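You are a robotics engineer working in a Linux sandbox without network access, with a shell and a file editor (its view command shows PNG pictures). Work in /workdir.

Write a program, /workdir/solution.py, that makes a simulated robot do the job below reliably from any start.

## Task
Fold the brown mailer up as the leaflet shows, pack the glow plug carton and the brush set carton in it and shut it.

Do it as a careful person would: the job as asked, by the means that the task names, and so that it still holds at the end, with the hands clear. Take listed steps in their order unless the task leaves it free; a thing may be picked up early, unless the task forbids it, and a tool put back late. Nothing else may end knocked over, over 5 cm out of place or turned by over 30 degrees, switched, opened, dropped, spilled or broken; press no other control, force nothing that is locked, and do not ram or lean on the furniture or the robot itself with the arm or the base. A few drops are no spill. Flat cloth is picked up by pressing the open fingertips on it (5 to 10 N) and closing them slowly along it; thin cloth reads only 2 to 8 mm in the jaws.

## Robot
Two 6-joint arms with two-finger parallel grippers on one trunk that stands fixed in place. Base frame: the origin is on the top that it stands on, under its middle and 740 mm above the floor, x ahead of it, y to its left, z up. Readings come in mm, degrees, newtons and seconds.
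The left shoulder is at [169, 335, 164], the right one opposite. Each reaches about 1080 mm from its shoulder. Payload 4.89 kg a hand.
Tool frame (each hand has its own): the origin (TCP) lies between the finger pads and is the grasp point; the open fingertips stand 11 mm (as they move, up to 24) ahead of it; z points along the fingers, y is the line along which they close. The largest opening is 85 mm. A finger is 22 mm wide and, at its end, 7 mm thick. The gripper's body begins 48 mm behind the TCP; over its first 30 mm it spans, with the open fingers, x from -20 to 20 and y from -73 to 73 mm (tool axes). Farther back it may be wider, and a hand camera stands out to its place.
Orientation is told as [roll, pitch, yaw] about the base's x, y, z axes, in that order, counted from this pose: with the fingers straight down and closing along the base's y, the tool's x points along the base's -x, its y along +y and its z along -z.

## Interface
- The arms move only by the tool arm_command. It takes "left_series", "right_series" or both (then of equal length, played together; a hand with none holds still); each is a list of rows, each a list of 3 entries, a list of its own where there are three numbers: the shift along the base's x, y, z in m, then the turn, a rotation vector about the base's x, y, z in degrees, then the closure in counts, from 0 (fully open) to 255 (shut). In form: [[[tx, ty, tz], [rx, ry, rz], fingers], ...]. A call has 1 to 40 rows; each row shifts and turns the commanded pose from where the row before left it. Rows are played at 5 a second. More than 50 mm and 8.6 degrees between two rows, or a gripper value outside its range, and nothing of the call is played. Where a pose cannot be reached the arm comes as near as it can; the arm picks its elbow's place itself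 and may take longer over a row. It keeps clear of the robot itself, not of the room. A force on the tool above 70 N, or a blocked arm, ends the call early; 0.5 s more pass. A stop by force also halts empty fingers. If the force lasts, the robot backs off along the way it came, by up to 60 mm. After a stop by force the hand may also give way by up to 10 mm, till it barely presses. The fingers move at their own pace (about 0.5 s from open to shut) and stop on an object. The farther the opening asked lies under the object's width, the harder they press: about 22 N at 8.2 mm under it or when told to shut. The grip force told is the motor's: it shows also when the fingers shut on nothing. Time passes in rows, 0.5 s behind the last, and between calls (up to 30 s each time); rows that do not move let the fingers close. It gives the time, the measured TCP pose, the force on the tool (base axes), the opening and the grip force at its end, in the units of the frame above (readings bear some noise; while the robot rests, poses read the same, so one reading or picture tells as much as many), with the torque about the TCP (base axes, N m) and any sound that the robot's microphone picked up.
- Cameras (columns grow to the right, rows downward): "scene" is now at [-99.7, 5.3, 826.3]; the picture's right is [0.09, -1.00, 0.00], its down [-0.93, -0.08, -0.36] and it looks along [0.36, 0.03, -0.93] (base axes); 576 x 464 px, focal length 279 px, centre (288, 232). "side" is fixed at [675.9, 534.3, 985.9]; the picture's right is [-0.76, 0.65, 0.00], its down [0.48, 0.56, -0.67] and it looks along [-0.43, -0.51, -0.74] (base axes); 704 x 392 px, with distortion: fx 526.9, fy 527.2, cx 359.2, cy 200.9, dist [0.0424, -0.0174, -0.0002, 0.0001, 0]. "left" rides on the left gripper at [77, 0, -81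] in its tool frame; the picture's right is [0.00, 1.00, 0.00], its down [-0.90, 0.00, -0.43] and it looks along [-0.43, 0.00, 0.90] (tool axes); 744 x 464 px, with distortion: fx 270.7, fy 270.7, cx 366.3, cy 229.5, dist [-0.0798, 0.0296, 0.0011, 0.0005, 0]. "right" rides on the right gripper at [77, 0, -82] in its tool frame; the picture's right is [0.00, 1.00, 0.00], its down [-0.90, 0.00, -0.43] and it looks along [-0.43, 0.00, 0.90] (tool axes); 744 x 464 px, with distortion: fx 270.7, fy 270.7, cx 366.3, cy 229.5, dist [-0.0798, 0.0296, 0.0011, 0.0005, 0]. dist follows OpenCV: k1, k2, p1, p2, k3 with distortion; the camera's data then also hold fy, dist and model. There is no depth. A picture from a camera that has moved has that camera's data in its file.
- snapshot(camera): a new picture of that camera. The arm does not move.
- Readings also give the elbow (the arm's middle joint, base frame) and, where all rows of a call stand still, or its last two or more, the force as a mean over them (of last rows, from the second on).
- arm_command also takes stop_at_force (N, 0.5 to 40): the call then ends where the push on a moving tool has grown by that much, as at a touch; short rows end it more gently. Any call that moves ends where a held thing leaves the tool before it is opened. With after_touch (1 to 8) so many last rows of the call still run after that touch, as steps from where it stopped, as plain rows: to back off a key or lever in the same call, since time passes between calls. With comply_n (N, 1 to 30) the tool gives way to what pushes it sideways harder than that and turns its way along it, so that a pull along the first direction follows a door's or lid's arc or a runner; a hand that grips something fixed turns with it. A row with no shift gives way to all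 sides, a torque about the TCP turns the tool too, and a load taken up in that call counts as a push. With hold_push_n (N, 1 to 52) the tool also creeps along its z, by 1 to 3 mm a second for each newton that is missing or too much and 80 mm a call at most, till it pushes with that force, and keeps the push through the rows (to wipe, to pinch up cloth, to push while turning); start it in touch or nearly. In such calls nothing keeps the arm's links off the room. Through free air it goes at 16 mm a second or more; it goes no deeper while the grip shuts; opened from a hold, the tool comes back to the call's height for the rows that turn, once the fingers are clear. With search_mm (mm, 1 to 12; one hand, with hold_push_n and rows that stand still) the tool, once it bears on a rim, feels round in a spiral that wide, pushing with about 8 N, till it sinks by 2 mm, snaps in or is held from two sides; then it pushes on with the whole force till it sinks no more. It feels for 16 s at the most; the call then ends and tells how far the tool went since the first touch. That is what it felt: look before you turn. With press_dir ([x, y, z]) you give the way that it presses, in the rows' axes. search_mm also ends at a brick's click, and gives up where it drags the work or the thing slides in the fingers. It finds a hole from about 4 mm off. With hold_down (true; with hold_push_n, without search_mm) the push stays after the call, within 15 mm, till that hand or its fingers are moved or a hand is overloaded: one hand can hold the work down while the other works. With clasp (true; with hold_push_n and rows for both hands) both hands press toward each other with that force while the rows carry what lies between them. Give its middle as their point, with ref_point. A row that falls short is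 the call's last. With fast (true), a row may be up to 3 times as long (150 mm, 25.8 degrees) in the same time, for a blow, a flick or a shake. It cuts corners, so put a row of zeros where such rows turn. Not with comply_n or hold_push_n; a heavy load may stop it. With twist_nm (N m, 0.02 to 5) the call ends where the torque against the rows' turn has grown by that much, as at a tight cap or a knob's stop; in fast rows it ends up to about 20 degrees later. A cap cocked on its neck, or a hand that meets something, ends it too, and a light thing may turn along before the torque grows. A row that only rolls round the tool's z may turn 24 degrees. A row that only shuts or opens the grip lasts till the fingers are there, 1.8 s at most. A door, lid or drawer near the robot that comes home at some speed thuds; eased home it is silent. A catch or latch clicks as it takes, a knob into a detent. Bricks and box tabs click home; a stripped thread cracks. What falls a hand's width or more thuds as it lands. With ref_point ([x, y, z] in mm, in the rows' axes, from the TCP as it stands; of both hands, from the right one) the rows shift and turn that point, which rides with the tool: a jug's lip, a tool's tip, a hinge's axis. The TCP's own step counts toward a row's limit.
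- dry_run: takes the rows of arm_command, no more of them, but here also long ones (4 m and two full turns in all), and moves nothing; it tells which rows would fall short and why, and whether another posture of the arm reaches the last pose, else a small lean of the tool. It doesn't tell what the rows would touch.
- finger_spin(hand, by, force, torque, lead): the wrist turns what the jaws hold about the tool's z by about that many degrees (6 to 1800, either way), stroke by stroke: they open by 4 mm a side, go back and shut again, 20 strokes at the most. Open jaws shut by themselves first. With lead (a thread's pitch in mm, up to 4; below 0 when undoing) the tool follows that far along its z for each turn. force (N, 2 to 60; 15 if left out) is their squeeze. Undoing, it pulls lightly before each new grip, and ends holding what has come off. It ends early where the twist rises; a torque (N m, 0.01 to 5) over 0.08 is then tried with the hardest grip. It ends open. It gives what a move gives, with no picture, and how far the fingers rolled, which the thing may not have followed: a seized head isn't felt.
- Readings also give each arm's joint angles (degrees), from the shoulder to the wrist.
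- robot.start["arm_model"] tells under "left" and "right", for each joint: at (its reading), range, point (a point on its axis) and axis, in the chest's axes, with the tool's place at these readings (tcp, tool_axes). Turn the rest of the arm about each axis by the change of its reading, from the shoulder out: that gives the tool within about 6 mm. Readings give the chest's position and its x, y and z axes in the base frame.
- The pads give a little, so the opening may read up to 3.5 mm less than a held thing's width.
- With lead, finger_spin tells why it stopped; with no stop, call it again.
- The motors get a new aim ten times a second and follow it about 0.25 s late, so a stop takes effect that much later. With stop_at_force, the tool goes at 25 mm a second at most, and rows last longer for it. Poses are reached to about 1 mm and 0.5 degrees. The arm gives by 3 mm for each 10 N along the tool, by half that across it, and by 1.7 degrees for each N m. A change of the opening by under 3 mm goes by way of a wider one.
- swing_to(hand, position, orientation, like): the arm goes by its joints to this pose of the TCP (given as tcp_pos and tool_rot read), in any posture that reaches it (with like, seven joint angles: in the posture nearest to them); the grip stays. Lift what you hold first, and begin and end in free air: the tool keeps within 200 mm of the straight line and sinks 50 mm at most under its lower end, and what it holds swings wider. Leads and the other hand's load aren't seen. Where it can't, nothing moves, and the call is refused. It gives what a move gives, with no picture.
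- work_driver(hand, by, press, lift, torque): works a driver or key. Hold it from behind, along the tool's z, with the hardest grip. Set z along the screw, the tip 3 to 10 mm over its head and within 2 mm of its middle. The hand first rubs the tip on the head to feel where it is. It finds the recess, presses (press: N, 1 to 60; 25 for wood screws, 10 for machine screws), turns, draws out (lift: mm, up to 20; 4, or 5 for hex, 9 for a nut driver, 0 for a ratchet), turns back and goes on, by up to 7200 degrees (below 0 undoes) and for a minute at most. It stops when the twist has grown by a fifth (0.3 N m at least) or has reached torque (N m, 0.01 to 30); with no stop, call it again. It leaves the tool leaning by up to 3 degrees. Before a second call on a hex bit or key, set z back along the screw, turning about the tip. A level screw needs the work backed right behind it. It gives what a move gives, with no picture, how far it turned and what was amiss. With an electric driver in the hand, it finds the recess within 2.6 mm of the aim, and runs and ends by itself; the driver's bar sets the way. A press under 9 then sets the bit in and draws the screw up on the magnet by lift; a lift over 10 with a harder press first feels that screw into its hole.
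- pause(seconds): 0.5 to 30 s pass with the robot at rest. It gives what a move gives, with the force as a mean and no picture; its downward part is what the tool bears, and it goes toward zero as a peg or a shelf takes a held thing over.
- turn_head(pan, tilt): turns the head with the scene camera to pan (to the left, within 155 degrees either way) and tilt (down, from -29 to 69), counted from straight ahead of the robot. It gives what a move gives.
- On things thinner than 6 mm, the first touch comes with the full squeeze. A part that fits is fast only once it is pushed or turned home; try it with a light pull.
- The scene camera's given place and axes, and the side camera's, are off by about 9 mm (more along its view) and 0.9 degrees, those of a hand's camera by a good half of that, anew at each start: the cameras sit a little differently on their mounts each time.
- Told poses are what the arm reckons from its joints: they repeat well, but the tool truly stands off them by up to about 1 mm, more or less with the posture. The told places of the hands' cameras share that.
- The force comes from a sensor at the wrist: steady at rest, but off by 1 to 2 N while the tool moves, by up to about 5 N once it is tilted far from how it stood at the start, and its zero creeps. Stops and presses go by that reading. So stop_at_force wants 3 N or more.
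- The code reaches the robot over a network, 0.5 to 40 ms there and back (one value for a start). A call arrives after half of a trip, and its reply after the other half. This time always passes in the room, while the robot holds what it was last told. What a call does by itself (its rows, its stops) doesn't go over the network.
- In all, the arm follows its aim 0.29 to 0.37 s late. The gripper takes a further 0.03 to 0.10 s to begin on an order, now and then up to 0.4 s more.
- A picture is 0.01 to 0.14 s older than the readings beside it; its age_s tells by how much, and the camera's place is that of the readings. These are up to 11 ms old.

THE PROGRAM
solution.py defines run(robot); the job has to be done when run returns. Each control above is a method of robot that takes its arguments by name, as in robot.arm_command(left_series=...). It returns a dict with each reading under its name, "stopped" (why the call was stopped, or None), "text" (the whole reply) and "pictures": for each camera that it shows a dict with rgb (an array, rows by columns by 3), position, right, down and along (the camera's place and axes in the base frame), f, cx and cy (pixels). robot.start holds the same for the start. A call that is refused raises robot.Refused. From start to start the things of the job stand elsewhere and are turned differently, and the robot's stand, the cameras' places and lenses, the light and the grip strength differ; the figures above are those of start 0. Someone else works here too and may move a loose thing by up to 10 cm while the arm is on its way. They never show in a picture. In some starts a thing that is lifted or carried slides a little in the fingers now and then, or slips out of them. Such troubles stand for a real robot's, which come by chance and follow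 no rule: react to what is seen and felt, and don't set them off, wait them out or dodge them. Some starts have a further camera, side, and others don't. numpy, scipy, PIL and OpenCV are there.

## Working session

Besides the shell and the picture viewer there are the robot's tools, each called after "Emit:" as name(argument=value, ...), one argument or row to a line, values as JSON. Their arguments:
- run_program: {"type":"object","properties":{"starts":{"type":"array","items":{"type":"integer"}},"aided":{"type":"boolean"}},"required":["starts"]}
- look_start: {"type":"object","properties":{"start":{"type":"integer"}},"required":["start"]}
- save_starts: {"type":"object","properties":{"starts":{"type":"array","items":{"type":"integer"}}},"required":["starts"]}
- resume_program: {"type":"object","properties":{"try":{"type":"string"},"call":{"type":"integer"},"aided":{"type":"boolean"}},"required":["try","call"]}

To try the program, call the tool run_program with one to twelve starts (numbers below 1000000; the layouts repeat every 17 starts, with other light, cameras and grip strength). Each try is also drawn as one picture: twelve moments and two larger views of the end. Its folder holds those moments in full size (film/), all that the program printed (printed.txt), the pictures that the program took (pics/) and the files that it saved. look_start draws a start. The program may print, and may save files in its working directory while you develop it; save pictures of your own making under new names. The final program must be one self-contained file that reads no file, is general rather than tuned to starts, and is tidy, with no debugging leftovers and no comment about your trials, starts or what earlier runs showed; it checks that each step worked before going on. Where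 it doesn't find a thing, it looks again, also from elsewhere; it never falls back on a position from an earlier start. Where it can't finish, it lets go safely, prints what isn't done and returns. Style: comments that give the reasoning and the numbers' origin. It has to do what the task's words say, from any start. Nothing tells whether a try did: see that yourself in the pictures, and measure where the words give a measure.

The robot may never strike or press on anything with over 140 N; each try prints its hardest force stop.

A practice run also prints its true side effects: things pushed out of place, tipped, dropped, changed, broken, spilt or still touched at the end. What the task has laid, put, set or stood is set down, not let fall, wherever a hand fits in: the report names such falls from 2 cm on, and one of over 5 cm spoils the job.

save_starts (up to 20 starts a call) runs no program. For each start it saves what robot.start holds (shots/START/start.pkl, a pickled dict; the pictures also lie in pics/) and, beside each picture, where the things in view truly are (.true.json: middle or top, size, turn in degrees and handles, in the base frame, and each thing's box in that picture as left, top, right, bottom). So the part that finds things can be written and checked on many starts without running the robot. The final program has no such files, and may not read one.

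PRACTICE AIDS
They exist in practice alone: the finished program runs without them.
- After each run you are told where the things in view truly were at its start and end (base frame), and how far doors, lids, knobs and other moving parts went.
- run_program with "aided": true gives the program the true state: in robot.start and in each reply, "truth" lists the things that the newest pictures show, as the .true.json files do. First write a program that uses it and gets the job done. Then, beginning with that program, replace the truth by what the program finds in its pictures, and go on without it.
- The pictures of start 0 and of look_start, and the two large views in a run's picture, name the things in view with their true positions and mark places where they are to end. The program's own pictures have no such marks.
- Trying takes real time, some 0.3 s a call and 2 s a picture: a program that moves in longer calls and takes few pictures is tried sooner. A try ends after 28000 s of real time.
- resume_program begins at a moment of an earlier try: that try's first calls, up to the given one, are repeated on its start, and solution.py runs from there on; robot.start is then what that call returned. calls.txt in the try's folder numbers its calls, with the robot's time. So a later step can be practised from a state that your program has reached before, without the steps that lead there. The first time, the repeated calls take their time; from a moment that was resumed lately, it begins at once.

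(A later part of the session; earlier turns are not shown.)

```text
truly, at the end (base frame, mm): brown mailer middle [165.0, 108.0, 2.0], turned -50.0 degrees; glow plug carton middle [163.0, 107.0, 12.0], turned 130.0 degrees; brown mailer inside top [168.0, 110.0, 3.0], turned -50.0 degrees; brush set carton middle [164.0, 107.0, 31.0], turned -50.0 degrees; leaflet middle [521.0, -127.0, 133.0], turned -103.0 degrees; brown mailer back wall middle [206.0, 142.0, 34.0], turned to 91.2 degrees (shut 90.0, open 0.0); pen pot middle [710.0, 300.0, 49.0], turned -90.0 degrees; brown mailer lid middle [165.0, 108.0, 64.0], turned to 91.3 degrees (shut 90.0, open 0.0); brown mailer left wall top middle [108.0, 175.0, 67.0], turned to 84.2 degrees (shut 90.0, open 0.0); brown mailer left back ear middle [131.0, 194.0, 32.0], turned to 89.5 degrees (shut 90.0, open 0.0); brown mailer right wall top middle [221.0, 41.0, 67.0], turned to 88.5 degrees (shut 90.0, open 0.0); brown mailer right back ear middle [244.0, 60.0, 32.0], turned to 89.5 degrees (shut 90.0, open 0.0); brown mailer left lid wing middle [114.0, 170.0, 40.0], turned to 89.1 degrees (shut 90.0, open 0.0); brown mailer right lid wing middle [217.0, 48.0, 40.0], turned to 89.1 degrees (shut 90.0, open 0.0); brown mailer left inner wall middle [111.0, 172.0, 35.0], turned to 95.2 degrees (shut 90.0, open 0.0)
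truly, parts that move: brown mailer tuck flap turns from 90 (shut) to 0 (open) degrees: -0 at the start, -12.9 to 109.7 on the way, 88.3 at the end; brown mailer lid turns from 90 (shut) to 0 (open) degrees: -0 at the start, -60.2 to 91.4 on the way, 91.3 at the end; brown mailer right lid wing turns from 90 (shut) to 0 (open) degrees: 0 at the start, 0 to 153.1 on the way, 89.1 at the end; brown mailer left lid wing turns from 90 (shut) to 0 (open) degrees: 0 at the start, 0 to 147.3 on the way, 89.1 at the end; brown mailer back wall turns from 90 (shut) to 0 (open) degrees: -0 at the start, -0 to 160.2 on the way, 91.2 at the end; brown mailer right back ear turns from 90 (shut) to 0 (open) degrees: 0 at the start, -70.5 to 153.6 on the way, 89.5 at the end; brown mailer left back ear turns from 90 (shut) to 0 (open) degrees: 0 at the start, -70.5 to 152.1 on the way, 89.5 at the end; brown mailer right outer wall turns from 90 (shut) to 0 (open) degrees: -0 at the start, -2.1 to 90.3 on the way, 89.6 at the end
#235 next_wall done 1062s
#277 564s l5 tip[33.6 88.1 25.5] F[ 1.1  5.8 29.9] w9.7 oF[-3.4 -2.1 27.5] el130 j7 41 heard: click, click
#336 712s r5 tip[ 33.3 -87.7  26.5] F[-3.3 -4.3 31.9] w9.7 oF[ 2.6  1.7 23.7] el140 j7 16 heard: click, click
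#353 next_side done 1636s
#450 shut_lid done 1918s
The mailer is folded, packed and shut.

start 214: the program ran to its end; ended at 781 s after 399 calls; force stops 0; side effects: none; picture: runs/091_start214/film.png
truly, at the start (base frame, mm): brown mailer middle [142.0, -71.0, 2.0], turned -90.0 degrees; glow plug carton middle [173.0, 218.0, 9.0], turned 7.0 degrees; brown mailer inside top [146.0, -71.0, 3.0], turned -90.0 degrees; brush set carton middle [308.0, -332.0, 10.0], turned -130.0 degrees; leaflet middle [531.0, -168.0, 133.0], turned -108.0 degrees; brown mailer tuck flap middle [395.0, -72.0, 2.0], turned to -0.0 degrees (shut 90.0, open 0.0); brown mailer left lid wing middle [314.0, 31.0, 2.0], turned to 0.0 degrees (shut 90.0, open 0.0); pen pot middle [710.0, 300.0, 49.0], turned -90.0 degrees; brown mailer lid middle [314.0, -72.0, 2.0], turned to -0.0 degrees (shut 90.0, open 0.0); notebook middle [660.0, -520.0, 7.0], turned -102.0 degrees; brown mailer right lid wing middle [313.0, -176.0, 2.0], turned to 0.0 degrees (shut 90.0, open 0.0); brown mailer left back ear middle [228.0, 40.0, 2.0], turned to 0.0 degrees (shut 90.0, open 0.0); brown mailer right back ear middle [227.0, -183.0, 2.0], turned to 0.0 degrees (shut 90.0, open 0.0); brown mailer right inner wall middle [142.0, -266.0, 2.0], turned to 0.0 degrees (shut 90.0, open 0.0); brown mailer back wall middle [229.0, -72.0, 2.0], turned to -0.0 degrees (shut 90.0, open 0.0)
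truly, at the end (base frame, mm): brown mailer middle [200.0, 107.0, 2.0], turned -48.0 degrees; glow plug carton middle [200.0, 102.0, 12.0], turned 132.0 degrees; brown mailer inside top [203.0, 110.0, 3.0], turned -48.0 degrees; brush set carton middle [200.0, 105.0, 31.0], turned -48.0 degrees; leaflet middle [532.0, -168.0, 133.0], turned -108.0 degrees; brown mailer back wall middle [240.0, 142.0, 34.0], turned to 91.2 degrees (shut 90.0, open 0.0); brown mailer lid middle [200.0, 107.0, 64.0], turned to 91.3 degrees (shut 90.0, open 0.0); brown mailer left wall top middle [142.0, 172.0, 67.0], turned to 84.3 degrees (shut 90.0, open 0.0); brown mailer left back ear middle [164.0, 192.0, 32.0], turned to 89.5 degrees (shut 90.0, open 0.0); brown mailer right wall top middle [258.0, 41.0, 67.0], turned to 89.2 degrees (shut 90.0, open 0.0); brown mailer right back ear middle [280.0, 61.0, 32.0], turned to 89.5 degrees (shut 90.0, open 0.0); pen pot middle [710.0, 300.0, 49.0], turned -90.0 degrees; brown mailer left lid wing middle [148.0, 167.0, 40.0], turned to 89.1 degrees (shut 90.0, open 0.0); brown mailer left inner wall middle [144.0, 170.0, 35.0], turned to 95.0 degrees (shut 90.0, open 0.0); brown mailer left outer wall middle [139.0, 175.0, 34.0], turned to 89.6 degrees (shut 90.0, open 0.0); brown mailer right lid wing middle [254.0, 48.0, 40.0], turned to 89.1 degrees (shut 90.0, open 0.0)
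truly, parts that move: brown mailer tuck flap turns from 90 (shut) to 0 (open) degrees: -0 at the start, -13 to 109.3 on the way, 88.3 at the end; brown mailer left lid wing turns from 90 (shut) to 0 (open) degrees: 0 at the start, 0 to 145.6 on the way, 89.1 at the end; brown mailer lid turns from 90 (shut) to 0 (open) degrees: -0 at the start, -59.9 to 91.4 on the way, 91.3 at the end; brown mailer right lid wing turns from 90 (shut) to 0 (open) degrees: 0 at the start, 0 to 150.7 on the way, 89.1 at the end; brown mailer left back ear turns from 90 (shut) to 0 (open) degrees: 0 at the start, -70.8 to 149.9 on the way, 89.5 at the end; brown mailer right back ear turns from 90 (shut) to 0 (open) degrees: 0 at the start, -70.8 to 151.7 on the way, 89.5 at the end; brown mailer right inner wall turns from 90 (shut) to 0 (open) degrees: 0 at the start, 0 to 110 on the way, 90.2 at the end; brown mailer back wall turns from 90 (shut) to 0 (open) degrees: -0 at the start, -0 to 160.3 on the way, 91.2 at the end
#186 next_wall done 756s
#229 449s l3 tip[33.  88.  26.6] F[-5.1  6.6 45. ] w9.6 oF[-1.7 -3.8 33.1] el135 j7 29 heard: click, click
#287 583s r5 tip[ 33.  -88.   24.3] F[-4.4 -3.3 31.9] w9.6 oF[ 1.3  6.  30. ] el139 j7 12 heard: click, click
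#304 next_side done 1353s
#399 shut_lid done 1634s
The mailer is folded, packed and shut.

start 218: the program ran to its end; ended at 968 s after 461 calls; force stops 1, the hardest at 70 N; side effects: none; picture: runs/091_start218/film.png
truly, at the start (base frame, mm): brown mailer middle [119.0, -154.0, 2.0], turned -103.0 degrees; glow plug carton middle [140.0, 260.0, 9.0], turned -116.0 degrees; brown mailer inside top [123.0, -155.0, 3.0], turned -103.0 degrees; brush set carton middle [289.0, -406.0, 10.0], turned -130.0 degrees; leaflet middle [519.0, -133.0, 133.0], turned -99.0 degrees; brown mailer left lid wing middle [309.0, -90.0, 2.0], turned to 0.0 degrees (shut 90.0, open 0.0); brown mailer tuck flap middle [365.0, -209.0, 2.0], turned to -0.0 degrees (shut 90.0, open 0.0); brown mailer lid middle [286.0, -191.0, 2.0], turned to -0.0 degrees (shut 90.0, open 0.0); brown mailer left back ear middle [226.0, -64.0, 2.0], turned to 0.0 degrees (shut 90.0, open 0.0); brown mailer back wall middle [203.0, -173.0, 2.0], turned to -0.0 degrees (shut 90.0, open 0.0); brown mailer right lid wing middle [264.0, -292.0, 2.0], turned to 0.0 degrees (shut 90.0, open 0.0); brown mailer left outer wall middle [146.0, -33.0, 2.0], turned to -0.0 degrees (shut 90.0, open 0.0); brown mailer left wall top middle [153.0, 2.0, 2.0], turned to 0.0 degrees (shut 90.0, open 0.0); brown mailer left inner wall middle [161.0, 36.0, 2.0], turned to 0.0 degrees (shut 90.0, open 0.0); brown mailer right back ear middle [178.0, -281.0, 2.0], turned to 0.0 degrees (shut 90.0, open 0.0)
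truly, at the end (base frame, mm): brown mailer middle [346.0, 181.0, 2.0], turned -110.0 degrees; glow plug carton middle [345.0, 177.0, 12.0], turned -111.0 degrees; brown mailer inside top [350.0, 179.0, 3.0], turned -110.0 degrees; brush set carton middle [348.0, 179.0, 31.0], turned -110.0 degrees; brown mailer left wall top middle [376.0, 263.0, 67.0], turned to 86.0 degrees (shut 90.0, open 0.0); brown mailer left lid wing middle [374.0, 255.0, 40.0], turned to 89.1 degrees (shut 90.0, open 0.0); brown mailer left outer wall middle [377.0, 266.0, 34.0], turned to 89.6 degrees (shut 90.0, open 0.0); brown mailer left inner wall middle [374.0, 260.0, 35.0], turned to 93.3 degrees (shut 90.0, open 0.0); brown mailer left back ear middle [403.0, 253.0, 32.0], turned to 89.5 degrees (shut 90.0, open 0.0); brown mailer lid middle [346.0, 181.0, 64.0], turned to 91.3 degrees (shut 90.0, open 0.0); brown mailer left front ear middle [347.0, 274.0, 33.0], turned to 89.5 degrees (shut 90.0, open 0.0); leaflet middle [519.0, -133.0, 133.0], turned -99.0 degrees; brown mailer back wall middle [396.0, 163.0, 34.0], turned to 91.2 degrees (shut 90.0, open 0.0); brown mailer front wall middle [295.0, 199.0, 34.0], turned to 89.1 degrees (shut 90.0, open 0.0); brown mailer tuck flap middle [297.0, 198.0, 33.0], turned to 88.3 degrees (shut 90.0, open 0.0); brown mailer right wall top middle [316.0, 98.0, 67.0], turned to 84.4 degrees (shut 90.0, open 0.0)
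truly, parts that move: brown mailer left lid wing turns from 90 (shut) to 0 (open) degrees: 0 at the start, 0 to 147.4 on the way, 89.1 at the end; brown mailer tuck flap turns from 90 (shut) to 0 (open) degrees: -0 at the start, -12.2 to 109.2 on the way, 88.3 at the end; brown mailer lid turns from 90 (shut) to 0 (open) degrees: -0 at the start, -54.8 to 91.4 on the way, 91.3 at the end; brown mailer left back ear turns from 90 (shut) to 0 (open) degrees: 0 at the start, -71.9 to 153 on the way, 89.5 at the end; brown mailer back wall turns from 90 (shut) to 0 (open) degrees: -0 at the start, -0 to 160.6 on the way, 91.2 at the end; brown mailer right lid wing turns from 90 (shut) to 0 (open) degrees: 0 at the start, 0 to 148.1 on the way, 89.1 at the end; brown mailer left outer wall turns from 90 (shut) to 0 (open) degrees: -0 at the start, -0 to 90.3 on the way, 89.6 at the end; brown mailer left wall top turns from 90 (shut) to 0 (open) degrees: 0 at the start, 0 to 98 on the way, 86 at the end
#194 406s l34 tip[15.7  9.1 33.6] F[ 2.6 -1.3  1.5] w0.0 oF[-1.4 -0.5  7.1] el146 j7 -20 stopped in row 34 (left hand): the force on the tool passed its limit at 70 N (the readings are from after the 
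Trying again: the left arm was stopped: stopped in row 34 (left hand): the force on the tool passed its limit at 70 N (the readings are from after the stop); the commanded pose is now the measured one
#244 next_wall done 1071s
#286 614s l5 tip[32.9 88.8 27. ] F[ 1.9  2.5 36.7] w9.7 oF[-0.4 -5.9 25. ] el151 j7 -15 heard: click, click
#345 761s r5 tip[ 32.  -86.6  27.7] F[ 1.9 -6.2 37.2] w9.7 oF[-1.  -3.8 28.9] el110 j7 82 heard: click, click
#362 next_side done 1646s
#461 shut_lid done 1921s
The mailer is folded, packed and shut.

start 204: the program ran to its end; ended at 829 s after 418 calls; force stops 0; side effects: none; picture: runs/091_start204/film.png
truly, at the start (base frame, mm): brown mailer middle [277.0, 49.0, 2.0], turned 80.0 degrees; glow plug carton middle [171.0, -321.0, 9.0], turned -67.0 degrees; brown mailer inside top [273.0, 49.0, 3.0], turned 80.0 degrees; brush set carton middle [103.0, 297.0, 10.0], turned 42.0 degrees; brown mailer left front ear middle [340.0, -76.0, 2.0], turned to -0.0 degrees (shut 90.0, open 0.0); brown mailer front wall middle [362.0, 33.0, 2.0], turned to 0.0 degrees (shut 90.0, open 0.0); brown mailer right front ear middle [381.0, 143.0, 2.0], turned to -0.0 degrees (shut 90.0, open 0.0)
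truly, at the end (base frame, mm): brown mailer middle [272.0, -106.0, 2.0], turned -110.0 degrees; glow plug carton middle [274.0, -101.0, 12.0], turned -111.0 degrees; brown mailer inside top [276.0, -107.0, 3.0], turned -110.0 degrees; brush set carton middle [273.0, -104.0, 31.0], turned -110.0 degrees; brown mailer right wall top middle [242.0, -188.0, 67.0], turned to 88.6 degrees (shut 90.0, open 0.0); brown mailer right back ear middle [270.0, -198.0, 32.0], turned to 89.5 degrees (shut 90.0, open 0.0); brown mailer right lid wing middle [246.0, -181.0, 40.0], turned to 89.1 degrees (shut 90.0, open 0.0); brown mailer right outer wall middle [241.0, -191.0, 34.0], turned to 89.6 degrees (shut 90.0, open 0.0); brown mailer right inner wall middle [243.0, -184.0, 35.0], turned to 90.8 degrees (shut 90.0, open 0.0); brown mailer back wall middle [322.0, -124.0, 34.0], turned to 91.2 degrees (shut 90.0, open 0.0); brown mailer lid middle [273.0, -106.0, 64.0], turned to 91.3 degrees (shut 90.0, open 0.0); brown mailer right front ear middle [213.0, -177.0, 33.0], turned to 89.5 degrees (shut 90.0, open 0.0); brown mailer left wall top middle [303.0, -24.0, 67.0], turned to 89.6 degrees (shut 90.0, open 0.0); brown mailer tuck flap middle [224.0, -88.0, 33.0], turned to 88.3 degrees (shut 90.0, open 0.0); brown mailer left back ear middle [331.0, -34.0, 32.0], turned to 89.5 degrees (shut 90.0, open 0.0); brown mailer front wall middle [221.0, -87.0, 34.0], turned to 89.1 degrees (shut 90.0, open 0.0)
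truly, parts that move: brown mailer left front ear turns from 90 (shut) to 0 (open) degrees: -0 at the start, -66.8 to 153.7 on the way, 89.5 at the end; brown mailer front wall turns from 90 (shut) to 0 (open) degrees: 0 at the start, 0 to 157.6 on the way, 89.1 at the end; brown mailer right front ear turns from 90 (shut) to 0 (open) degrees: -0 at the start, -66.8 to 151.1 on the way, 89.5 at the end; brown mailer right inner wall turns from 90 (shut) to 0 (open) degrees: 0 at the start, 0 to 110.2 on the way, 90.8 at the end; brown mailer right wall top turns from 90 (shut) to 0 (open) degrees: 0 at the start, 0 to 99.1 on the way, 88.6 at the end; brown mailer right outer wall turns from 90 (shut) to 0 (open) degrees: -0 at the start, -0 to 90.1 on the way, 89.6 at the end; brown mailer right back ear turns from 90 (shut) to 0 (open) degrees: 0 at the start, -70 to 152.7 on the way, 89.5 at the end; brown mailer left inner wall turns from 90 (shut) to 0 (open) degrees: 0 at the start, 0 to 110.1 on the way, 89.8 at the end
#24 48s l22 tip[ 43.1 381.8 111.2] F[ 0.7  0.2 -1.4] w76.2 oF[-0.5 -0.6  0.1] el97 j7 7 stopped in row 22 (left hand): the arm was blocked (arm near the robot's body)
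#218 next_wall done 835s
#247 499s r5 tip[ 33.  -88.1  26.5] F[-3.3  1.8 33.9] w9.6 oF[ 3.8  4.5 27.5] el144 j7 -26 heard: click, click
#306 628s l5 tip[33.6 88.1 26.2] F[-2.3  8.2 32.8] w9.6 oF[-0.6 -4.5 30.8] el135 j7 29 heard: click, click
#323 next_side done 1344s
#418 shut_lid done 1620s
The mailer is folded, packed and shut.

start 208: the program ran to its end; ended at 808 s after 405 calls; force stops 0; side effects: none; picture: runs/091_start208/film.png
truly, at the start (base frame, mm): brown mailer middle [242.0, 14.0, 2.0], turned 114.0 degrees; glow plug carton middle [21.0, -252.0, 9.0], turned -81.0 degrees; brown mailer inside top [238.0, 13.0, 3.0], turned 114.0 degrees; brush set carton middle [99.0, 272.0, 10.0], turned 163.0 degrees
truly, at the end (base frame, mm): brown mailer middle [268.0, -106.0, 2.0], turned -110.0 degrees; brown mailer inside top [272.0, -108.0, 3.0], turned -110.0 degrees; brush set carton middle [270.0, -109.0, 31.0], turned 70.0 degrees; brown mailer right wall top middle [238.0, -189.0, 67.0], turned to 85.5 degrees (shut 90.0, open 0.0); brown mailer right back ear middle [265.0, -199.0, 32.0], turned to 89.5 degrees (shut 90.0, open 0.0); brown mailer right lid wing middle [242.0, -182.0, 40.0], turned to 89.1 degrees (shut 90.0, open 0.0); brown mailer right outer wall middle [237.0, -192.0, 34.0], turned to 89.6 degrees (shut 90.0, open 0.0); brown mailer back wall middle [318.0, -125.0, 34.0], turned to 91.2 degrees (shut 90.0, open 0.0); brown mailer right inner wall middle [239.0, -185.0, 35.0], turned to 93.9 degrees (shut 90.0, open 0.0); brown mailer lid middle [268.0, -106.0, 64.0], turned to 91.3 degrees (shut 90.0, open 0.0); brown mailer right front ear middle [209.0, -178.0, 33.0], turned to 89.5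 degrees (shut 90.0, open 0.0); brown mailer left wall top middle [298.0, -24.0, 67.0], turned to 89.4 degrees (shut 90.0, open 0.0); brown mailer left back ear middle [326.0, -34.0, 32.0], turned to 89.5 degrees (shut 90.0, open 0.0); brown mailer tuck flap middle [220.0, -88.0, 33.0], turned to 88.3 degrees (shut 90.0, open 0.0); brown mailer front wall middle [217.0, -87.0, 34.0], turned to 89.1 degrees (shut 90.0, open 0.0); brown mailer left lid wing middle [297.0, -32.0, 40.0], turned to 89.5 degrees (shut 90.0, open 0.0)
truly, parts that move: brown mailer right front ear turns from 90 (shut) to 0 (open) degrees: -0 at the start, -64.2 to 151.9 on the way, 89.5 at the end; brown mailer right inner wall turns from 90 (shut) to 0 (open) degrees: 0 at the start, 0 to 110.5 on the way, 93.9 at the end; brown mailer right wall top turns from 90 (shut) to 0 (open) degrees: 0 at the start, -0.8 to 99.3 on the way, 85.5 at the end; brown mailer front wall turns from 90 (shut) to 0 (open) degrees: 0 at the start, 0 to 156.8 on the way, 89.1 at the end; brown mailer right outer wall turns from 90 (shut) to 0 (open) degrees: -0 at the start, -1.4 to 90.2 on the way, 89.6 at the end; brown mailer left inner wall turns from 90 (shut) to 0 (open) degrees: 0 at the start, 0 to 110.3 on the way, 90 at the end; brown mailer left wall top turns from 90 (shut) to 0 (open) degrees: 0 at the start, 0 to 99 on the way, 89.4 at the end; brown mailer left outer wall turns from 90 (shut) to 0 (open) degrees: -0 at the start, -0 to 90.3 on the way, 89.6 at the end
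#191 next_wall done 794s
#233 485s r5 tip[ 32.5 -87.7  24.5] F[-0.5 -0.1 29.7] w9.6 oF[ 0.9  2.3 24.5] el148 j7 -3 heard: click, click
#292 609s l5 tip[32.8 89.3 22.4] F[-0.1  6.9 25.9] w9.6 oF[-3.6 -1.9 25.2] el135 j7 29 heard: click, click
#309 next_side done 1340s
#405 shut_lid done 1622s
The mailer is folded, packed and shut.

start 209: the program ran to its end; ended at 1013 s after 548 calls; force stops 3, the hardest at 79 N; side effects: none; picture: runs/091_start209/film.png
truly, at the start (base frame, mm): brown mailer middle [175.0, 55.0, 2.0], turned 54.0 degrees; glow plug carton middle [99.0, -287.0, 9.0], turned 131.0 degrees; brown mailer inside top [172.0, 57.0, 3.0], turned 54.0 degrees; brush set carton middle [205.0, 428.0, 10.0], turned 87.0 degrees; brown mailer right front ear middle [310.0, 94.0, 2.0], turned to -0.0 degrees (shut 90.0, open 0.0); brown mailer front wall middle [245.0, 4.0, 2.0], turned to 0.0 degrees (shut 90.0, open 0.0); brown mailer right outer wall middle [249.0, 154.0, 2.0], turned to -0.0 degrees (shut 90.0, open 0.0); brown mailer right wall top middle [270.0, 183.0, 2.0], turned to 0.0 degrees (shut 90.0, open 0.0); brown mailer right inner wall middle [291.0, 212.0, 2.0], turned to 0.0 degrees (shut 90.0, open 0.0); brown mailer left front ear middle [178.0, -85.0, 2.0], turned to -0.0 degrees (shut 90.0, open 0.0)
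truly, at the end (base frame, mm): brown mailer middle [299.0, -120.0, 2.0], turned -115.0 degrees; glow plug carton middle [299.0, -119.0, 12.0], turned -116.0 degrees; brown mailer inside top [303.0, -122.0, 3.0], turned -115.0 degrees; brush set carton middle [300.0, -120.0, 31.0], turned -116.0 degrees; brown mailer right lid wing middle [268.0, -194.0, 96.0], turned to 87.2 degrees (shut 90.0, open 0.0); brown mailer lid middle [319.0, -129.0, 109.0], turned to 33.9 degrees (shut 90.0, open 0.0); brown mailer tuck flap middle [266.0, -105.0, 148.0], turned to 63.9 degrees (shut 90.0, open 0.0); brown mailer right wall top middle [262.0, -200.0, 67.0], turned to 89.5 degrees (shut 90.0, open 0.0); brown mailer right back ear middle [289.0, -212.0, 32.0], turned to 89.5 degrees (shut 90.0, open 0.0); brown mailer back wall middle [347.0, -142.0, 34.0], turned to 91.2 degrees (shut 90.0, open 0.0); brown mailer right outer wall middle [261.0, -203.0, 34.0], turned to 89.6 degrees (shut 90.0, open 0.0); brown mailer right inner wall middle [264.0, -196.0, 35.0], turned to 89.9 degrees (shut 90.0, open 0.0); brown mailer left lid wing middle [335.0, -48.0, 96.0], turned to 88.1 degrees (shut 90.0, open 0.0); brown mailer right front ear middle [232.0, -185.0, 35.0], turned to 89.5 degrees (shut 90.0, open 0.0); brown mailer left wall top middle [336.0, -40.0, 67.0], turned to 82.5 degrees (shut 90.0, open 0.0); brown mailer left back ear middle [363.0, -53.0, 32.0], turned to 89.5 degrees (shut 90.0, open 0.0)
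truly, parts that move: brown mailer right front ear turns from 90 (shut) to 0 (open) degrees: -0 at the start, -62.4 to 152 on the way, 89.5 at the end; brown mailer front wall turns from 90 (shut) to 0 (open) degrees: 0 at the start, 0 to 156.2 on the way, 83.6 at the end; brown mailer right outer wall turns from 90 (shut) to 0 (open) degrees: -0 at the start, -0 to 90.2 on the way, 89.6 at the end; brown mailer right wall top turns from 90 (shut) to 0 (open) degrees: 0 at the start, 0 to 99.3 on the way, 89.5 at the end; brown mailer right inner wall turns from 90 (shut) to 0 (open) degrees: 0 at the start, 0 to 107.1 on the way, 89.9 at the end; brown mailer left front ear turns from 90 (shut) to 0 (open) degrees: -0 at the start, -62.4 to 153.4 on the way, 89.5 at the end; brown mailer right back ear turns from 90 (shut) to 0 (open) degrees: 0 at the start, -65.3 to 152 on the way, 89.5 at the end; brown mailer back wall turns from 90 (shut) to 0 (open) degrees: -0 at the start, -0.1 to 158.6 on the way, 91.2 at the end
#31 51s l6 tip[-142.6  320.5   32.5] F[-0.8  0.8  1. ] w75.5 oF[ 0.1 -0.1 -0.5] el103 j7 30 left hand out of reach, approached as far as the arm can: row 4 (row 4: the arm would meet the robot's body;
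#43 70s l38 tip[-154.   -18.7    6.1] F[-0.2 -0.8  0.8] w52.2 oF[0.1 0.3 0.1] el101 j7 -38 stopped in row 20 (left hand): the force on the tool passed its limit at 70 N (the readings are from after th
Trying again: the left arm was stopped: stopped in row 20 (left hand): the force on the tool passed its limit at 70 N (the readings are from after the stop); the commanded pose is now the measured one
#72 117s l32 tip[ 203.1 -538.2   44.4] F[ 0.2  0.  -2.3] w52.2 oF[0.  0.  0.1] el143 j7 99 the right upper arm leant on something, up to 7 N
#197 348s l13 tip[289.6  41.2  15.9] F[-0.5 -0.7  0.7] w0.0 oF[-0.2 -1.3  2.6] el151 j7 -113 stopped in row 6 (right hand): the force on the tool passed its limit at 70 N (the readings are from after 
Trying again: the edge of the tuck was not felt
#315 next_wall done 1229s
#344 656s r5 tip[ 33.2 -88.5  25.5] F[-8.  -0.7 38.3] w9.6 oF[ 1.9  5.1 26.8] el146 j7 -22 heard: click, click
#405 783s l3 tip[33.2 87.5 26.7] F[-5.1  9.1 58. ] w9.6 oF[-0.6 -4.2 30.1] el135 j7 27 heard: click, click
#420 next_side done 1695s
#509 962s r9 tip[-36.1   3.4  96.8] F[-1.3 -0.3  3.2] w38.5 oF[0.5 0.4 1. ] el136 j7 -11 stopped in row 8 (right hand): the force on the tool passed its limit at 79 N (the readings are from after the 
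Trying again: the right arm was stopped: stopped in row 8 (right hand): the force on the tool passed its limit at 79 N (the readings are from after the stop); the commanded pose is now the measured on
Trying again: the mailer has been moved
Trying again: the mailer has been moved
Trying again: no place was found where the arms can do the next step
Trying again: no place was found where the arms can do the next step
Stopped because too many attempts failed. Not done: shutting the lid.

start 215: the program ran to its end; ended at 776 s after 397 calls; force stops 0; side effects: none; picture: runs/091_start215/film.png
truly, at the start (base frame, mm): brown mailer middle [265.0, -36.0, 2.0], turned 112.0 degrees; glow plug carton middle [169.0, -330.0, 9.0], turned -170.0 degrees; brown mailer inside top [261.0, -38.0, 3.0], turned 112.0 degrees; brush set carton middle [178.0, 301.0, 10.0], turned -63.0 degrees; brown mailer front wall middle [345.0, -3.0, 2.0], turned to 0.0 degrees (shut 90.0, open 0.0); brown mailer right front ear middle [302.0, 99.0, 2.0], turned to -0.0 degrees (shut 90.0, open 0.0); brown mailer left front ear middle [386.0, -107.0, 2.0], turned to -0.0 degrees (shut 90.0, open 0.0)
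truly, at the end (base frame, mm): brown mailer middle [324.0, -90.0, 2.0], turned -99.0 degrees; glow plug carton middle [322.0, -87.0, 12.0], turned -99.0 degrees; brown mailer inside top [327.0, -91.0, 3.0], turned -99.0 degrees; brown mailer right wall top middle [310.0, -177.0, 67.0], turned to 86.7 degrees (shut 90.0, open 0.0); brown mailer right back ear middle [339.0, -181.0, 32.0], turned to 89.5 degrees (shut 90.0, open 0.0); brown mailer right lid wing middle [313.0, -169.0, 40.0], turned to 89.1 degrees (shut 90.0, open 0.0); brown mailer right outer wall middle [310.0, -180.0, 34.0], turned to 89.6 degrees (shut 90.0, open 0.0); brown mailer right inner wall middle [311.0, -173.0, 35.0], turned to 92.7 degrees (shut 90.0, open 0.0); brown mailer right front ear middle [280.0, -172.0, 33.0], turned to 89.5 degrees (shut 90.0, open 0.0); brown mailer lid middle [324.0, -90.0, 64.0], turned to 91.3 degrees (shut 90.0, open 0.0); brown mailer back wall middle [376.0, -98.0, 34.0], turned to 91.2 degrees (shut 90.0, open 0.0); brown mailer tuck flap middle [273.0, -83.0, 33.0], turned to 88.3 degrees (shut 90.0, open 0.0); brown mailer front wall middle [270.0, -82.0, 34.0], turned to 89.2 degrees (shut 90.0, open 0.0); brown mailer left wall top middle [337.0, -4.0, 67.0], turned to 83.9 degrees (shut 90.0, open 0.0); brown mailer left lid wing middle [337.0, -12.0, 40.0], turned to 89.1 degrees (shut 90.0, open 0.0); brown mailer left back ear middle [366.0, -8.0, 32.0], turned to 89.5 degrees (shut 90.0, open 0.0)
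truly, parts that move: brown mailer front wall turns from 90 (shut) to 0 (open) degrees: 0 at the start, 0 to 156.1 on the way, 89.2 at the end; brown mailer right front ear turns from 90 (shut) to 0 (open) degrees: -0 at the start, -62 to 152.4 on the way, 89.5 at the end; brown mailer left front ear turns from 90 (shut) to 0 (open) degrees: -0 at the start, -62 to 154.4 on the way, 89.5 at the end; brown mailer left inner wall turns from 90 (shut) to 0 (open) degrees: 0 at the start, 0 to 110.2 on the way, 95.5 at the end; brown mailer left wall top turns from 90 (shut) to 0 (open) degrees: 0 at the start, 0 to 99.5 on the way, 83.9 at the end; brown mailer left outer wall turns from 90 (shut) to 0 (open) degrees: -0 at the start, -0 to 90.4 on the way, 89.6 at the end; brown mailer left back ear turns from 90 (shut) to 0 (open) degrees: 0 at the start, -69.6 to 153.4 on the way, 89.5 at the end; brown mailer left lid wing turns from 90 (shut) to 0 (open) degrees: 0 at the start, 0 to 152.4 on the way, 89.1 at the end
#195 next_wall done 860s
#224 457s r5 tip[ 32.3 -88.4  26.3] F[-3.1 -1.4 37.9] w9.6 oF[ 3.2  4.2 30.6] el151 j7 -12 heard: click, click
#283 581s l5 tip[33.4 88.2 27.5] F[-0.5 13.9 38.1] w9.6 oF[-2.2 -4.7 25.6] el133 j7 35 heard: click, click
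#300 next_side done 1376s
#397 shut_lid done 1656s
The mailer is folded, packed and shut.
```

```bash
cd /workdir; awk '/^#48[0-9] /{f=1} f' runs/091_start209/log.txt | grep -v "dry_run ok" | cut -c1-190; echo; sed -n 1,200p runs/091_start209/log.txt | grep -v "dry_run ok" | awk '/^#2[0-9] /{f=1} /^#8[0-9] /{f=0} f' | cut -c1-220
```

```text
#480 scene 
#481 left 
#482 919s r6 tip[ 1.1 -0.2 52.6] F[ 0.7  0.6 -1.1] w48.5 oF[-0.2  1.   0.6] el139 j7 151 
#483 921s r9 tip[ 1.4  0.3 29. ] F[1.3 1.6 1.4] w48.5 oF[-0.2  0.9  0.7] el140 j7 151 stopped in row 7 (right hand): the force on the tool changed by as much as was asked; the commanded pose
#484 922s r1 tip[ 1.2 -0.3 29.9] F[ 0.4  0.8 -0.8] w54.8 oF[-0.2  0.8  0.6] el140 j7 151 
#485 924s r4 tip[-0.1 -1.  98.4] F[ 0.7  0.7 -0.5] w54.8 oF[-0.2  0.9  0.6] el135 j7 151 
#486 right 
in box 0.7948717948717948
#488 928s r15 tip[ 209.3 -121.7  319.3] F[-0.8  1.6 -1.3] w0.0 oF[0.1 0.9 0.9] el99 j7 24 
#490 930s l10 tip[-45.1 431.6 319.9] F[ 2.1 -0.2  0.6] w0.0 oF[-1.   1.2 -1. ] el99 j7 24 
#491 scene 
#492 left 
#493 right 
#493 look front=90 back=86 lid=-26 tuck=64 fe+=80 be+=90 w+=88 o+=89 t+=88 i+=90 fe-=85 be-=85 w-=86 o-=89 t-=85 i-=90 at[ 263. -106.  -25.] err[0. 0.] 0.0
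#493 saved 493
#493 next_packing done 1875s
shut_needs Way(margin=np.float64(25.0), hand='right', s=-1, option=()) [ 262.6 -106.   -24.6]
#495 937s l26 tip[  5.3 121.2 163.8] F[0.1 0.7 1. ] w0.0 oF[-1.   1.4 -1. ] el118 j7 -81 
#496 scene 
#497 right 
#498 940s l5 tip[ 5.4 99.1 81.9] F[0.5 0.3 1. ] w0.0 oF[-1.2  1.5 -0.8] el124 j7 -78 
#499 942s l5 tip[ 5.2 95.3 66.7] F[-0.7  0.5  3.7] w0.0 oF[-0.9  1.2 -0.7] el124 j7 -77 
#500 943s l5 tip[ 5.3 95.2 66.4] F[-2.7  0.9 11. ] w0.0 oF[-1.1  1.4 -1. ] el124 j7 -77 
#501 945s l5 tip[ 5.3 95.2 66.2] F[ 0.5 -0.4 15.3] w0.0 oF[-1.3  1.3 -0.8] el125 j7 -77 
#502 946s l5 tip[ 5.3 94.4 66.1] F[-2.9  1.1 21.8] w0.0 oF[-1.2  1.2 -0.8] el125 j7 -77 
#503 948s l4 tip[ 5.4 95.  66.2] F[-2.2  0.5 23.8] w0.0 oF[-1.1  1.5 -1.3] el125 j7 -77 
#505 952s r18 tip[112.7   0.3 239.6] F[-0.2  2.  -1. ] w50.0 oF[-2.5  0.4 24.1] el106 j7 -57 
#506 958s r28 tip[-22.9   0.7 100. ] F[0.9 0.2 2.5] w40.7 oF[0.4 1.2 3.5] el136 j7 -16 stopped in row 28 (right hand): the held thing left the tool
#507 959s l1 tip[ 5.5 95.3 66.8] F[0.2 0.8 2.8] w0.0 oF[ 1.7 -1.6  1.5] el125 j7 -77 stopped in row 1 (right hand): the held thing left the tool
#508 960s r3 tip[-25.6   0.6  98.3] F[ 5.4 -7.1 31.7] w42.9 oF[-0.3  0.7  2. ] el136 j7 -16 
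#509 962s r9 tip[-36.1   3.4  96.8] F[-1.3 -0.3  3.2] w38.5 oF[0.5 0.4 1. ] el136 j7 -11 stopped in row 8 (right hand): the force on the tool passed its limit at 79 N (the readings are from 
Trying again: the right arm was stopped: stopped in row 8 (right hand): the force on the tool passed its limit at 79 N (the readings are from after the stop); the commanded pose is now the m
#511 964s l6 tip[  5.  120.  153.1] F[0.3 0.5 0.7] w0.0 oF[-1.  -0.2  3.2] el120 j7 -81 
#513 967s r6 tip[-63.    2.5 182.9] F[ 1.7 -1.4 -0.2] w51.1 oF[-0.1  0.2  0.9] el126 j7 -7 
#515 973s l27 tip[-45.7 429.6 319.3] F[ 2.2 -1.4  0.2] w0.0 oF[ 0.9 -0.9 -0.3] el99 j7 24 
#517 978s r21 tip[ 208.3 -122.7  319.3] F[-0.9  1.3 -1.6] w0.0 oF[ 1.8 -1.   0.6] el99 j7 24 
#518 scene 
#519 left 
#520 right 
#520 look front=84 back=90 lid=35 tuck=63 fe+=83 be+=90 w+=88 o+=89 t+=88 i+=90 fe-=85 be-=85 w-=86 o-=90 t-=83 i-=90 at[ 255. -101.  -26.] err[0. 0.] 0.0
#520 saved 520
slide Way(margin=np.float64(25.0), hand='left', s=1, option=(26,)) [[255.0, -101.0, -26.0], [288.0, -54.0, -10.0]]
#522 987s l28 tip[-64.3  25.9  90.3] F[-1.   0.6  2.9] w38.1 oF[-0.9  1.6 -1.4] el122 j7 -57 
#523 scene 
#524 right 
Trying again: the mailer has been moved
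#526 990s l6 tip[-73.4  26.  180.7] F[-0.3  0.7  1.2] w50.0 oF[-0.4  1.9 -1.3] el115 j7 -57 
#528 996s l26 tip[-43.2 427.8 319.9] F[ 2.  -1.2  0.5] w0.0 oF[-0.8  1.5 -1.5] el99 j7 24 
#529 scene 
#530 left 
#531 right 
#531 look front=83 back=90 lid=36 tuck=63 fe+=82 be+=90 w+=88 o+=89 t+=88 i+=90 fe-=85 be-=85 w-=85 o-=89 t-=81 i-=90 at[ 276. -111.  -28.] err[0. 0.] 0.0
#531 saved 531
slide Way(margin=np.float64(15.0), hand='left', s=-1, option=(26,)) [[276.0, -111.0, -28.0], [288.0, -54.0, -10.0]]
#533 1003s l16 tip[-64.7 -26.7  89.4] F[-1.6 -0.5  3.3] w38.1 oF[-0.6  1.2 -1.6] el114 j7 124 
#534 scene 
#535 right 
Trying again: the mailer has been moved
#537 1006s l6 tip[-76.1 -26.6 180.1] F[-0.2  0.7  0.9] w50.0 oF[-0.7  1.2 -1.4] el108 j7 125 
#539 1010s l14 tip[-81.2 425.7 320.5] F[ 2.3 -1.3  0.2] w0.0 oF[-0.7  1.8 -1.2] el99 j7 24 
#540 scene 
#541 left 
#542 right 
#542 look front=83 back=91 lid=34 tuck=64 fe+=78 be+=90 w+=88 o+=90 t+=88 i+=90 fe-=85 be-=85 w-=84 o-=90 t-=79 i-=90 at[ 296. -119.  -25.] err[0. 0.] 0.0
#542 saved 542
shut_needs Way(margin=np.float64(-10.0), hand='left', s=1, option=()) [ 296.5 -119.1  -25.4]
Trying again: no place was found where the arms can do the next step
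#543 scene 
#544 left 
#545 right 
#545 look front=84 back=91 lid=35 tuck=64 fe+=78 be+=90 w+=88 o+=90 t+=88 i+=90 fe-=85 be-=85 w-=78 o-=90 t-=77 i-=90 at[ 297. -119.  -26.] err[0. 0.] 0.0
#545 saved 545
shut_needs Way(margin=np.float64(-15.0), hand='right', s=1, option=()) [ 296.5 -119.4  -25.5]
Trying again: no place was found where the arms can do the next step
#546 scene 
#547 left 
#548 right 
#548 look front=84 back=91 lid=35 tuck=64 fe+=78 be+=90 w+=88 o+=90 t+=88 i+=90 fe-=85 be-=86 w-=76 o-=90 t-=75 i-=90 at[ 297. -119.  -26.] err[0. 0.] 0.0
#548 saved 548
Stopped because too many attempts failed. Not done: shutting the lid.

#20 scene 
#20 look  at[175.  56. 143.] err[0. 0.] 0.0
#20 saved 20
grasp glow plug carton [  97.5 -281.3  -52. ] left [ 272.2 -723.1  380. ] (180, -15) 11.854634625080095
#22 42s r12 tip[-545.4  565.3  356.9] F[ 0.   0.1 -0.1] w0.0 oF[-2.6  1.1 -0.6] el101 j7 -1 
#24 47s l18 tip[-138.6  317.3   61.6] F[-0.4  0.6  0.5] w75.5 oF[ 0.   0.3 -0.2] el95 j7 26 
#25 dry_run  mm and 0.0 degrees; no clear posture reaches the last pose from here; it does with the tool turned by [-9.0, 11.0, -4.0] degrees about the base axes)
grasp glow plug carton [  97.5 -281.3  -52. ] left [ 272.2 -723.1  380. ] (180, -30) 11.854634625080095
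#27 48s l6 tip[-137.6  316.2   63.1] F[-0.9  0.2  1.2] w75.5 oF[ 0.1 -0.  -0.2] el104 j7 26 
#29 left 
hover [  97.5 -281.3  -52. ] [  99.1 -287.4  -48.5]
#30 50s l1 tip[-142.4  320.5   48.4] F[-1.3  0.1  1.1] w75.5 oF[ 0.  -0.2 -0.3] el103 j7 30 
#31 51s l6 tip[-142.6  320.5   32.5] F[-0.8  0.8  1. ] w75.5 oF[ 0.1 -0.1 -0.5] el103 j7 30 left hand out of reach, approached as far as the arm can: row 4 (row 4: the arm would meet the robot's body; short by 4.0 mm and
#32 52s l1 tip[-147.2  321.5   24.1] F[-0.8  0.8  1. ] w0.0 oF[ 0.2  0.1 -0.2] el103 j7 30 
#33 54s l2 tip[-142.6  320.6   77.8] F[-1.   0.5  0.3] w75.5 oF[ 0.5 -0.1 -0.3] el102 j7 30 
grasp glow plug carton [  99.1 -287.4  -48.5] left [ 272.2 -723.1  380. ] (0, -30) 3.3920050991787463
#35 60s l26 tip[-141.7  319.6   62.4] F[-0.8  0.6  0.8] w75.5 oF[-0.1  0.   0. ] el103 j7 -150 
#37 left 
hover [  99.1 -287.4  -48.5] [ 101.5 -285.6  -49.5]
#38 61s l1 tip[-142.9  317.1   47. ] F[-1.   0.4  0.9] w75.5 oF[-0.6  0.  -0.1] el104 j7 -152 
#39 63s l6 tip[-142.5  316.9   17.8] F[-1.2  0.5  1.4] w75.5 oF[-0.6  0.1  0.1] el104 j7 -152 
#40 65s l1 tip[-145.5  317.5   13.3] F[-2.3  0.4  4. ] w52.2 oF[-0.   0.2  0.2] el104 j7 -151 
#41 66s l1 tip[-146.6  315.2   39.7] F[-3.1 -8.3 -4.7] w52.2 oF[ 0.  -0.2 -0.3] el103 j7 -151 
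#43 70s l38 tip[-154.   -18.7    6.1] F[-0.2 -0.8  0.8] w52.2 oF[0.1 0.3 0.1] el101 j7 -38 stopped in row 20 (left hand): the force on the tool passed its limit at 70 N (the readings are from after the stop)
#45 75s l19 tip[-145.9  315.2   40.7] F[ -0.7 -13.8   0.1] w52.2 oF[-0.1  0.2  0.1] el103 j7 -151 
#46 76s l6 tip[-146.2  314.4   37.8] F[-1.5 -3.1 -2.2] w52.2 oF[ 0.   0.3 -0.4] el104 j7 -150 stopped in row 3 (left hand): the force on the tool changed by as much as was asked; the commanded pose now lies on the row's 
#47 78s l1 tip[-143.   313.7   43. ] F[-1.2  0.6  1.2] w75.8 oF[ 0.1  0.2 -0.3] el104 j7 -150 
#48 79s l1 tip[-142.9  314.6   89.9] F[-1.3  0.8  0.3] w76.2 oF[-0.2  0.1 -0.4] el103 j7 -150 
Trying again: the left arm was stopped: stopped in row 20 (left hand): the force on the tool passed its limit at 70 N (the readings are from after the stop); the commanded pose is now the measured one
#49 dry_run 0 mm and 0.0 degrees; no clear posture reaches the last pose from here; it does with the tool turned by [9.0, -10.0, 8.0] degrees about the base axes)
#50 dry_run 0 mm and 0.0 degrees; no clear posture reaches the last pose from here; it does with the tool turned by [9.0, -10.0, 8.0] degrees about the base axes)
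#52 80s l3 tip[-126.2  311.4  117.9] F[-0.9  0.3  1. ] w85.1 oF[-0.3 -0.3  0. ] el104 j7 -150 
#53 dry_run , 11, 12, 13, 14, 15 (row 2: the arm would meet the robot's body; short by 59.0 mm and 12.0 degrees; another posture of the arm reaches the last pose)
#55 89s l38 tip[ -30.6 -333.6  319.8] F[-2.7  1.4 -0.7] w0.0 oF[ 0.  -0.5  0.3] el99 j7 24 
#57 92s r12 tip[-397.4  153.   319.8] F[ 1.4 -0.8 -1. ] w0.0 oF[-2.5  1.3 -0.8] el99 j7 24 
#58 scene 
#59 left 
#60 right 
#60 look  at[169.  69. 146.] err[0. 0.] 0.0
#60 saved 60
grasp glow plug carton [ 101.5 -285.6  -49.5] left [ 272.2 -723.1  380. ] (180, -30) 5.992129267290679
#62 100s r12 tip[-526.4  600.8  355.4] F[ 0.1 -0.5  0.1] w0.0 oF[-2.5  1.1 -0.3] el101 j7 -2 
#64 104s l20 tip[-138.6  330.7   63.3] F[-1.1  0.4  1.7] w75.5 oF[ 0.3  0.1 -0.1] el103 j7 28 
#66 left 
hover [ 101.5 -285.6  -49.5] [ 102.7 -282.2  -46.8]
#67 106s l1 tip[-137.5  327.2   48.2] F[-1.2  0.9  1.3] w75.5 oF[-0.3 -0.3  0.5] el103 j7 31 
#68 107s l6 tip[-137.2  327.2   18.5] F[-0.9  0.3  1.3] w75.5 oF[ 0.4 -0.4  0.6] el104 j7 31 
#69 109s l1 tip[-140.4  328.2   13.7] F[-1.1  0.2  4.7] w52.2 oF[ 0.3 -0.1  0.4] el104 j7 31 
#70 110s l1 tip[-140.2  328.    42.2] F[-1.   1.  -1.1] w52.2 oF[-0.1 -0.3  0. ] el103 j7 31 
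#72 117s l32 tip[ 203.1 -538.2   44.4] F[ 0.2  0.  -2.3] w52.2 oF[0.  0.  0.1] el143 j7 99 the right upper arm leant on something, up to 7 N
#73 118s l6 tip[ 203.5 -537.5   37.6] F[-0.2 -0.  -2.9] w52.2 oF[-0.3 -0.1  0.3] el143 j7 99 stopped in row 4 (left hand): the force on the tool changed by as much as was asked; the commanded pose now lies on the row's l
#74 120s l1 tip[ 200.3 -537.2   43.1] F[-0.2 -0.2 -1.9] w75.8 oF[-0.2  0.1  0.3] el143 j7 99 
#75 120s l2 tip[ 200.1 -536.8   88.4] F[ 0.2 -0.2 -1.8] w75.8 oF[-0.2 -0.6  0.3] el140 j7 99 
#77 125s l19 tip[ -61.8 -324.4  320.2] F[-2.1  1.4 -0.5] w0.0 oF[-0.5 -0.2 -0.3] el99 j7 24 
#79 128s r12 tip[-400.6  181.3  320.5] F[ 1.5 -0.8 -0.6] w0.0 oF[-2.5  0.9 -0.1] el99 j7 24 
```

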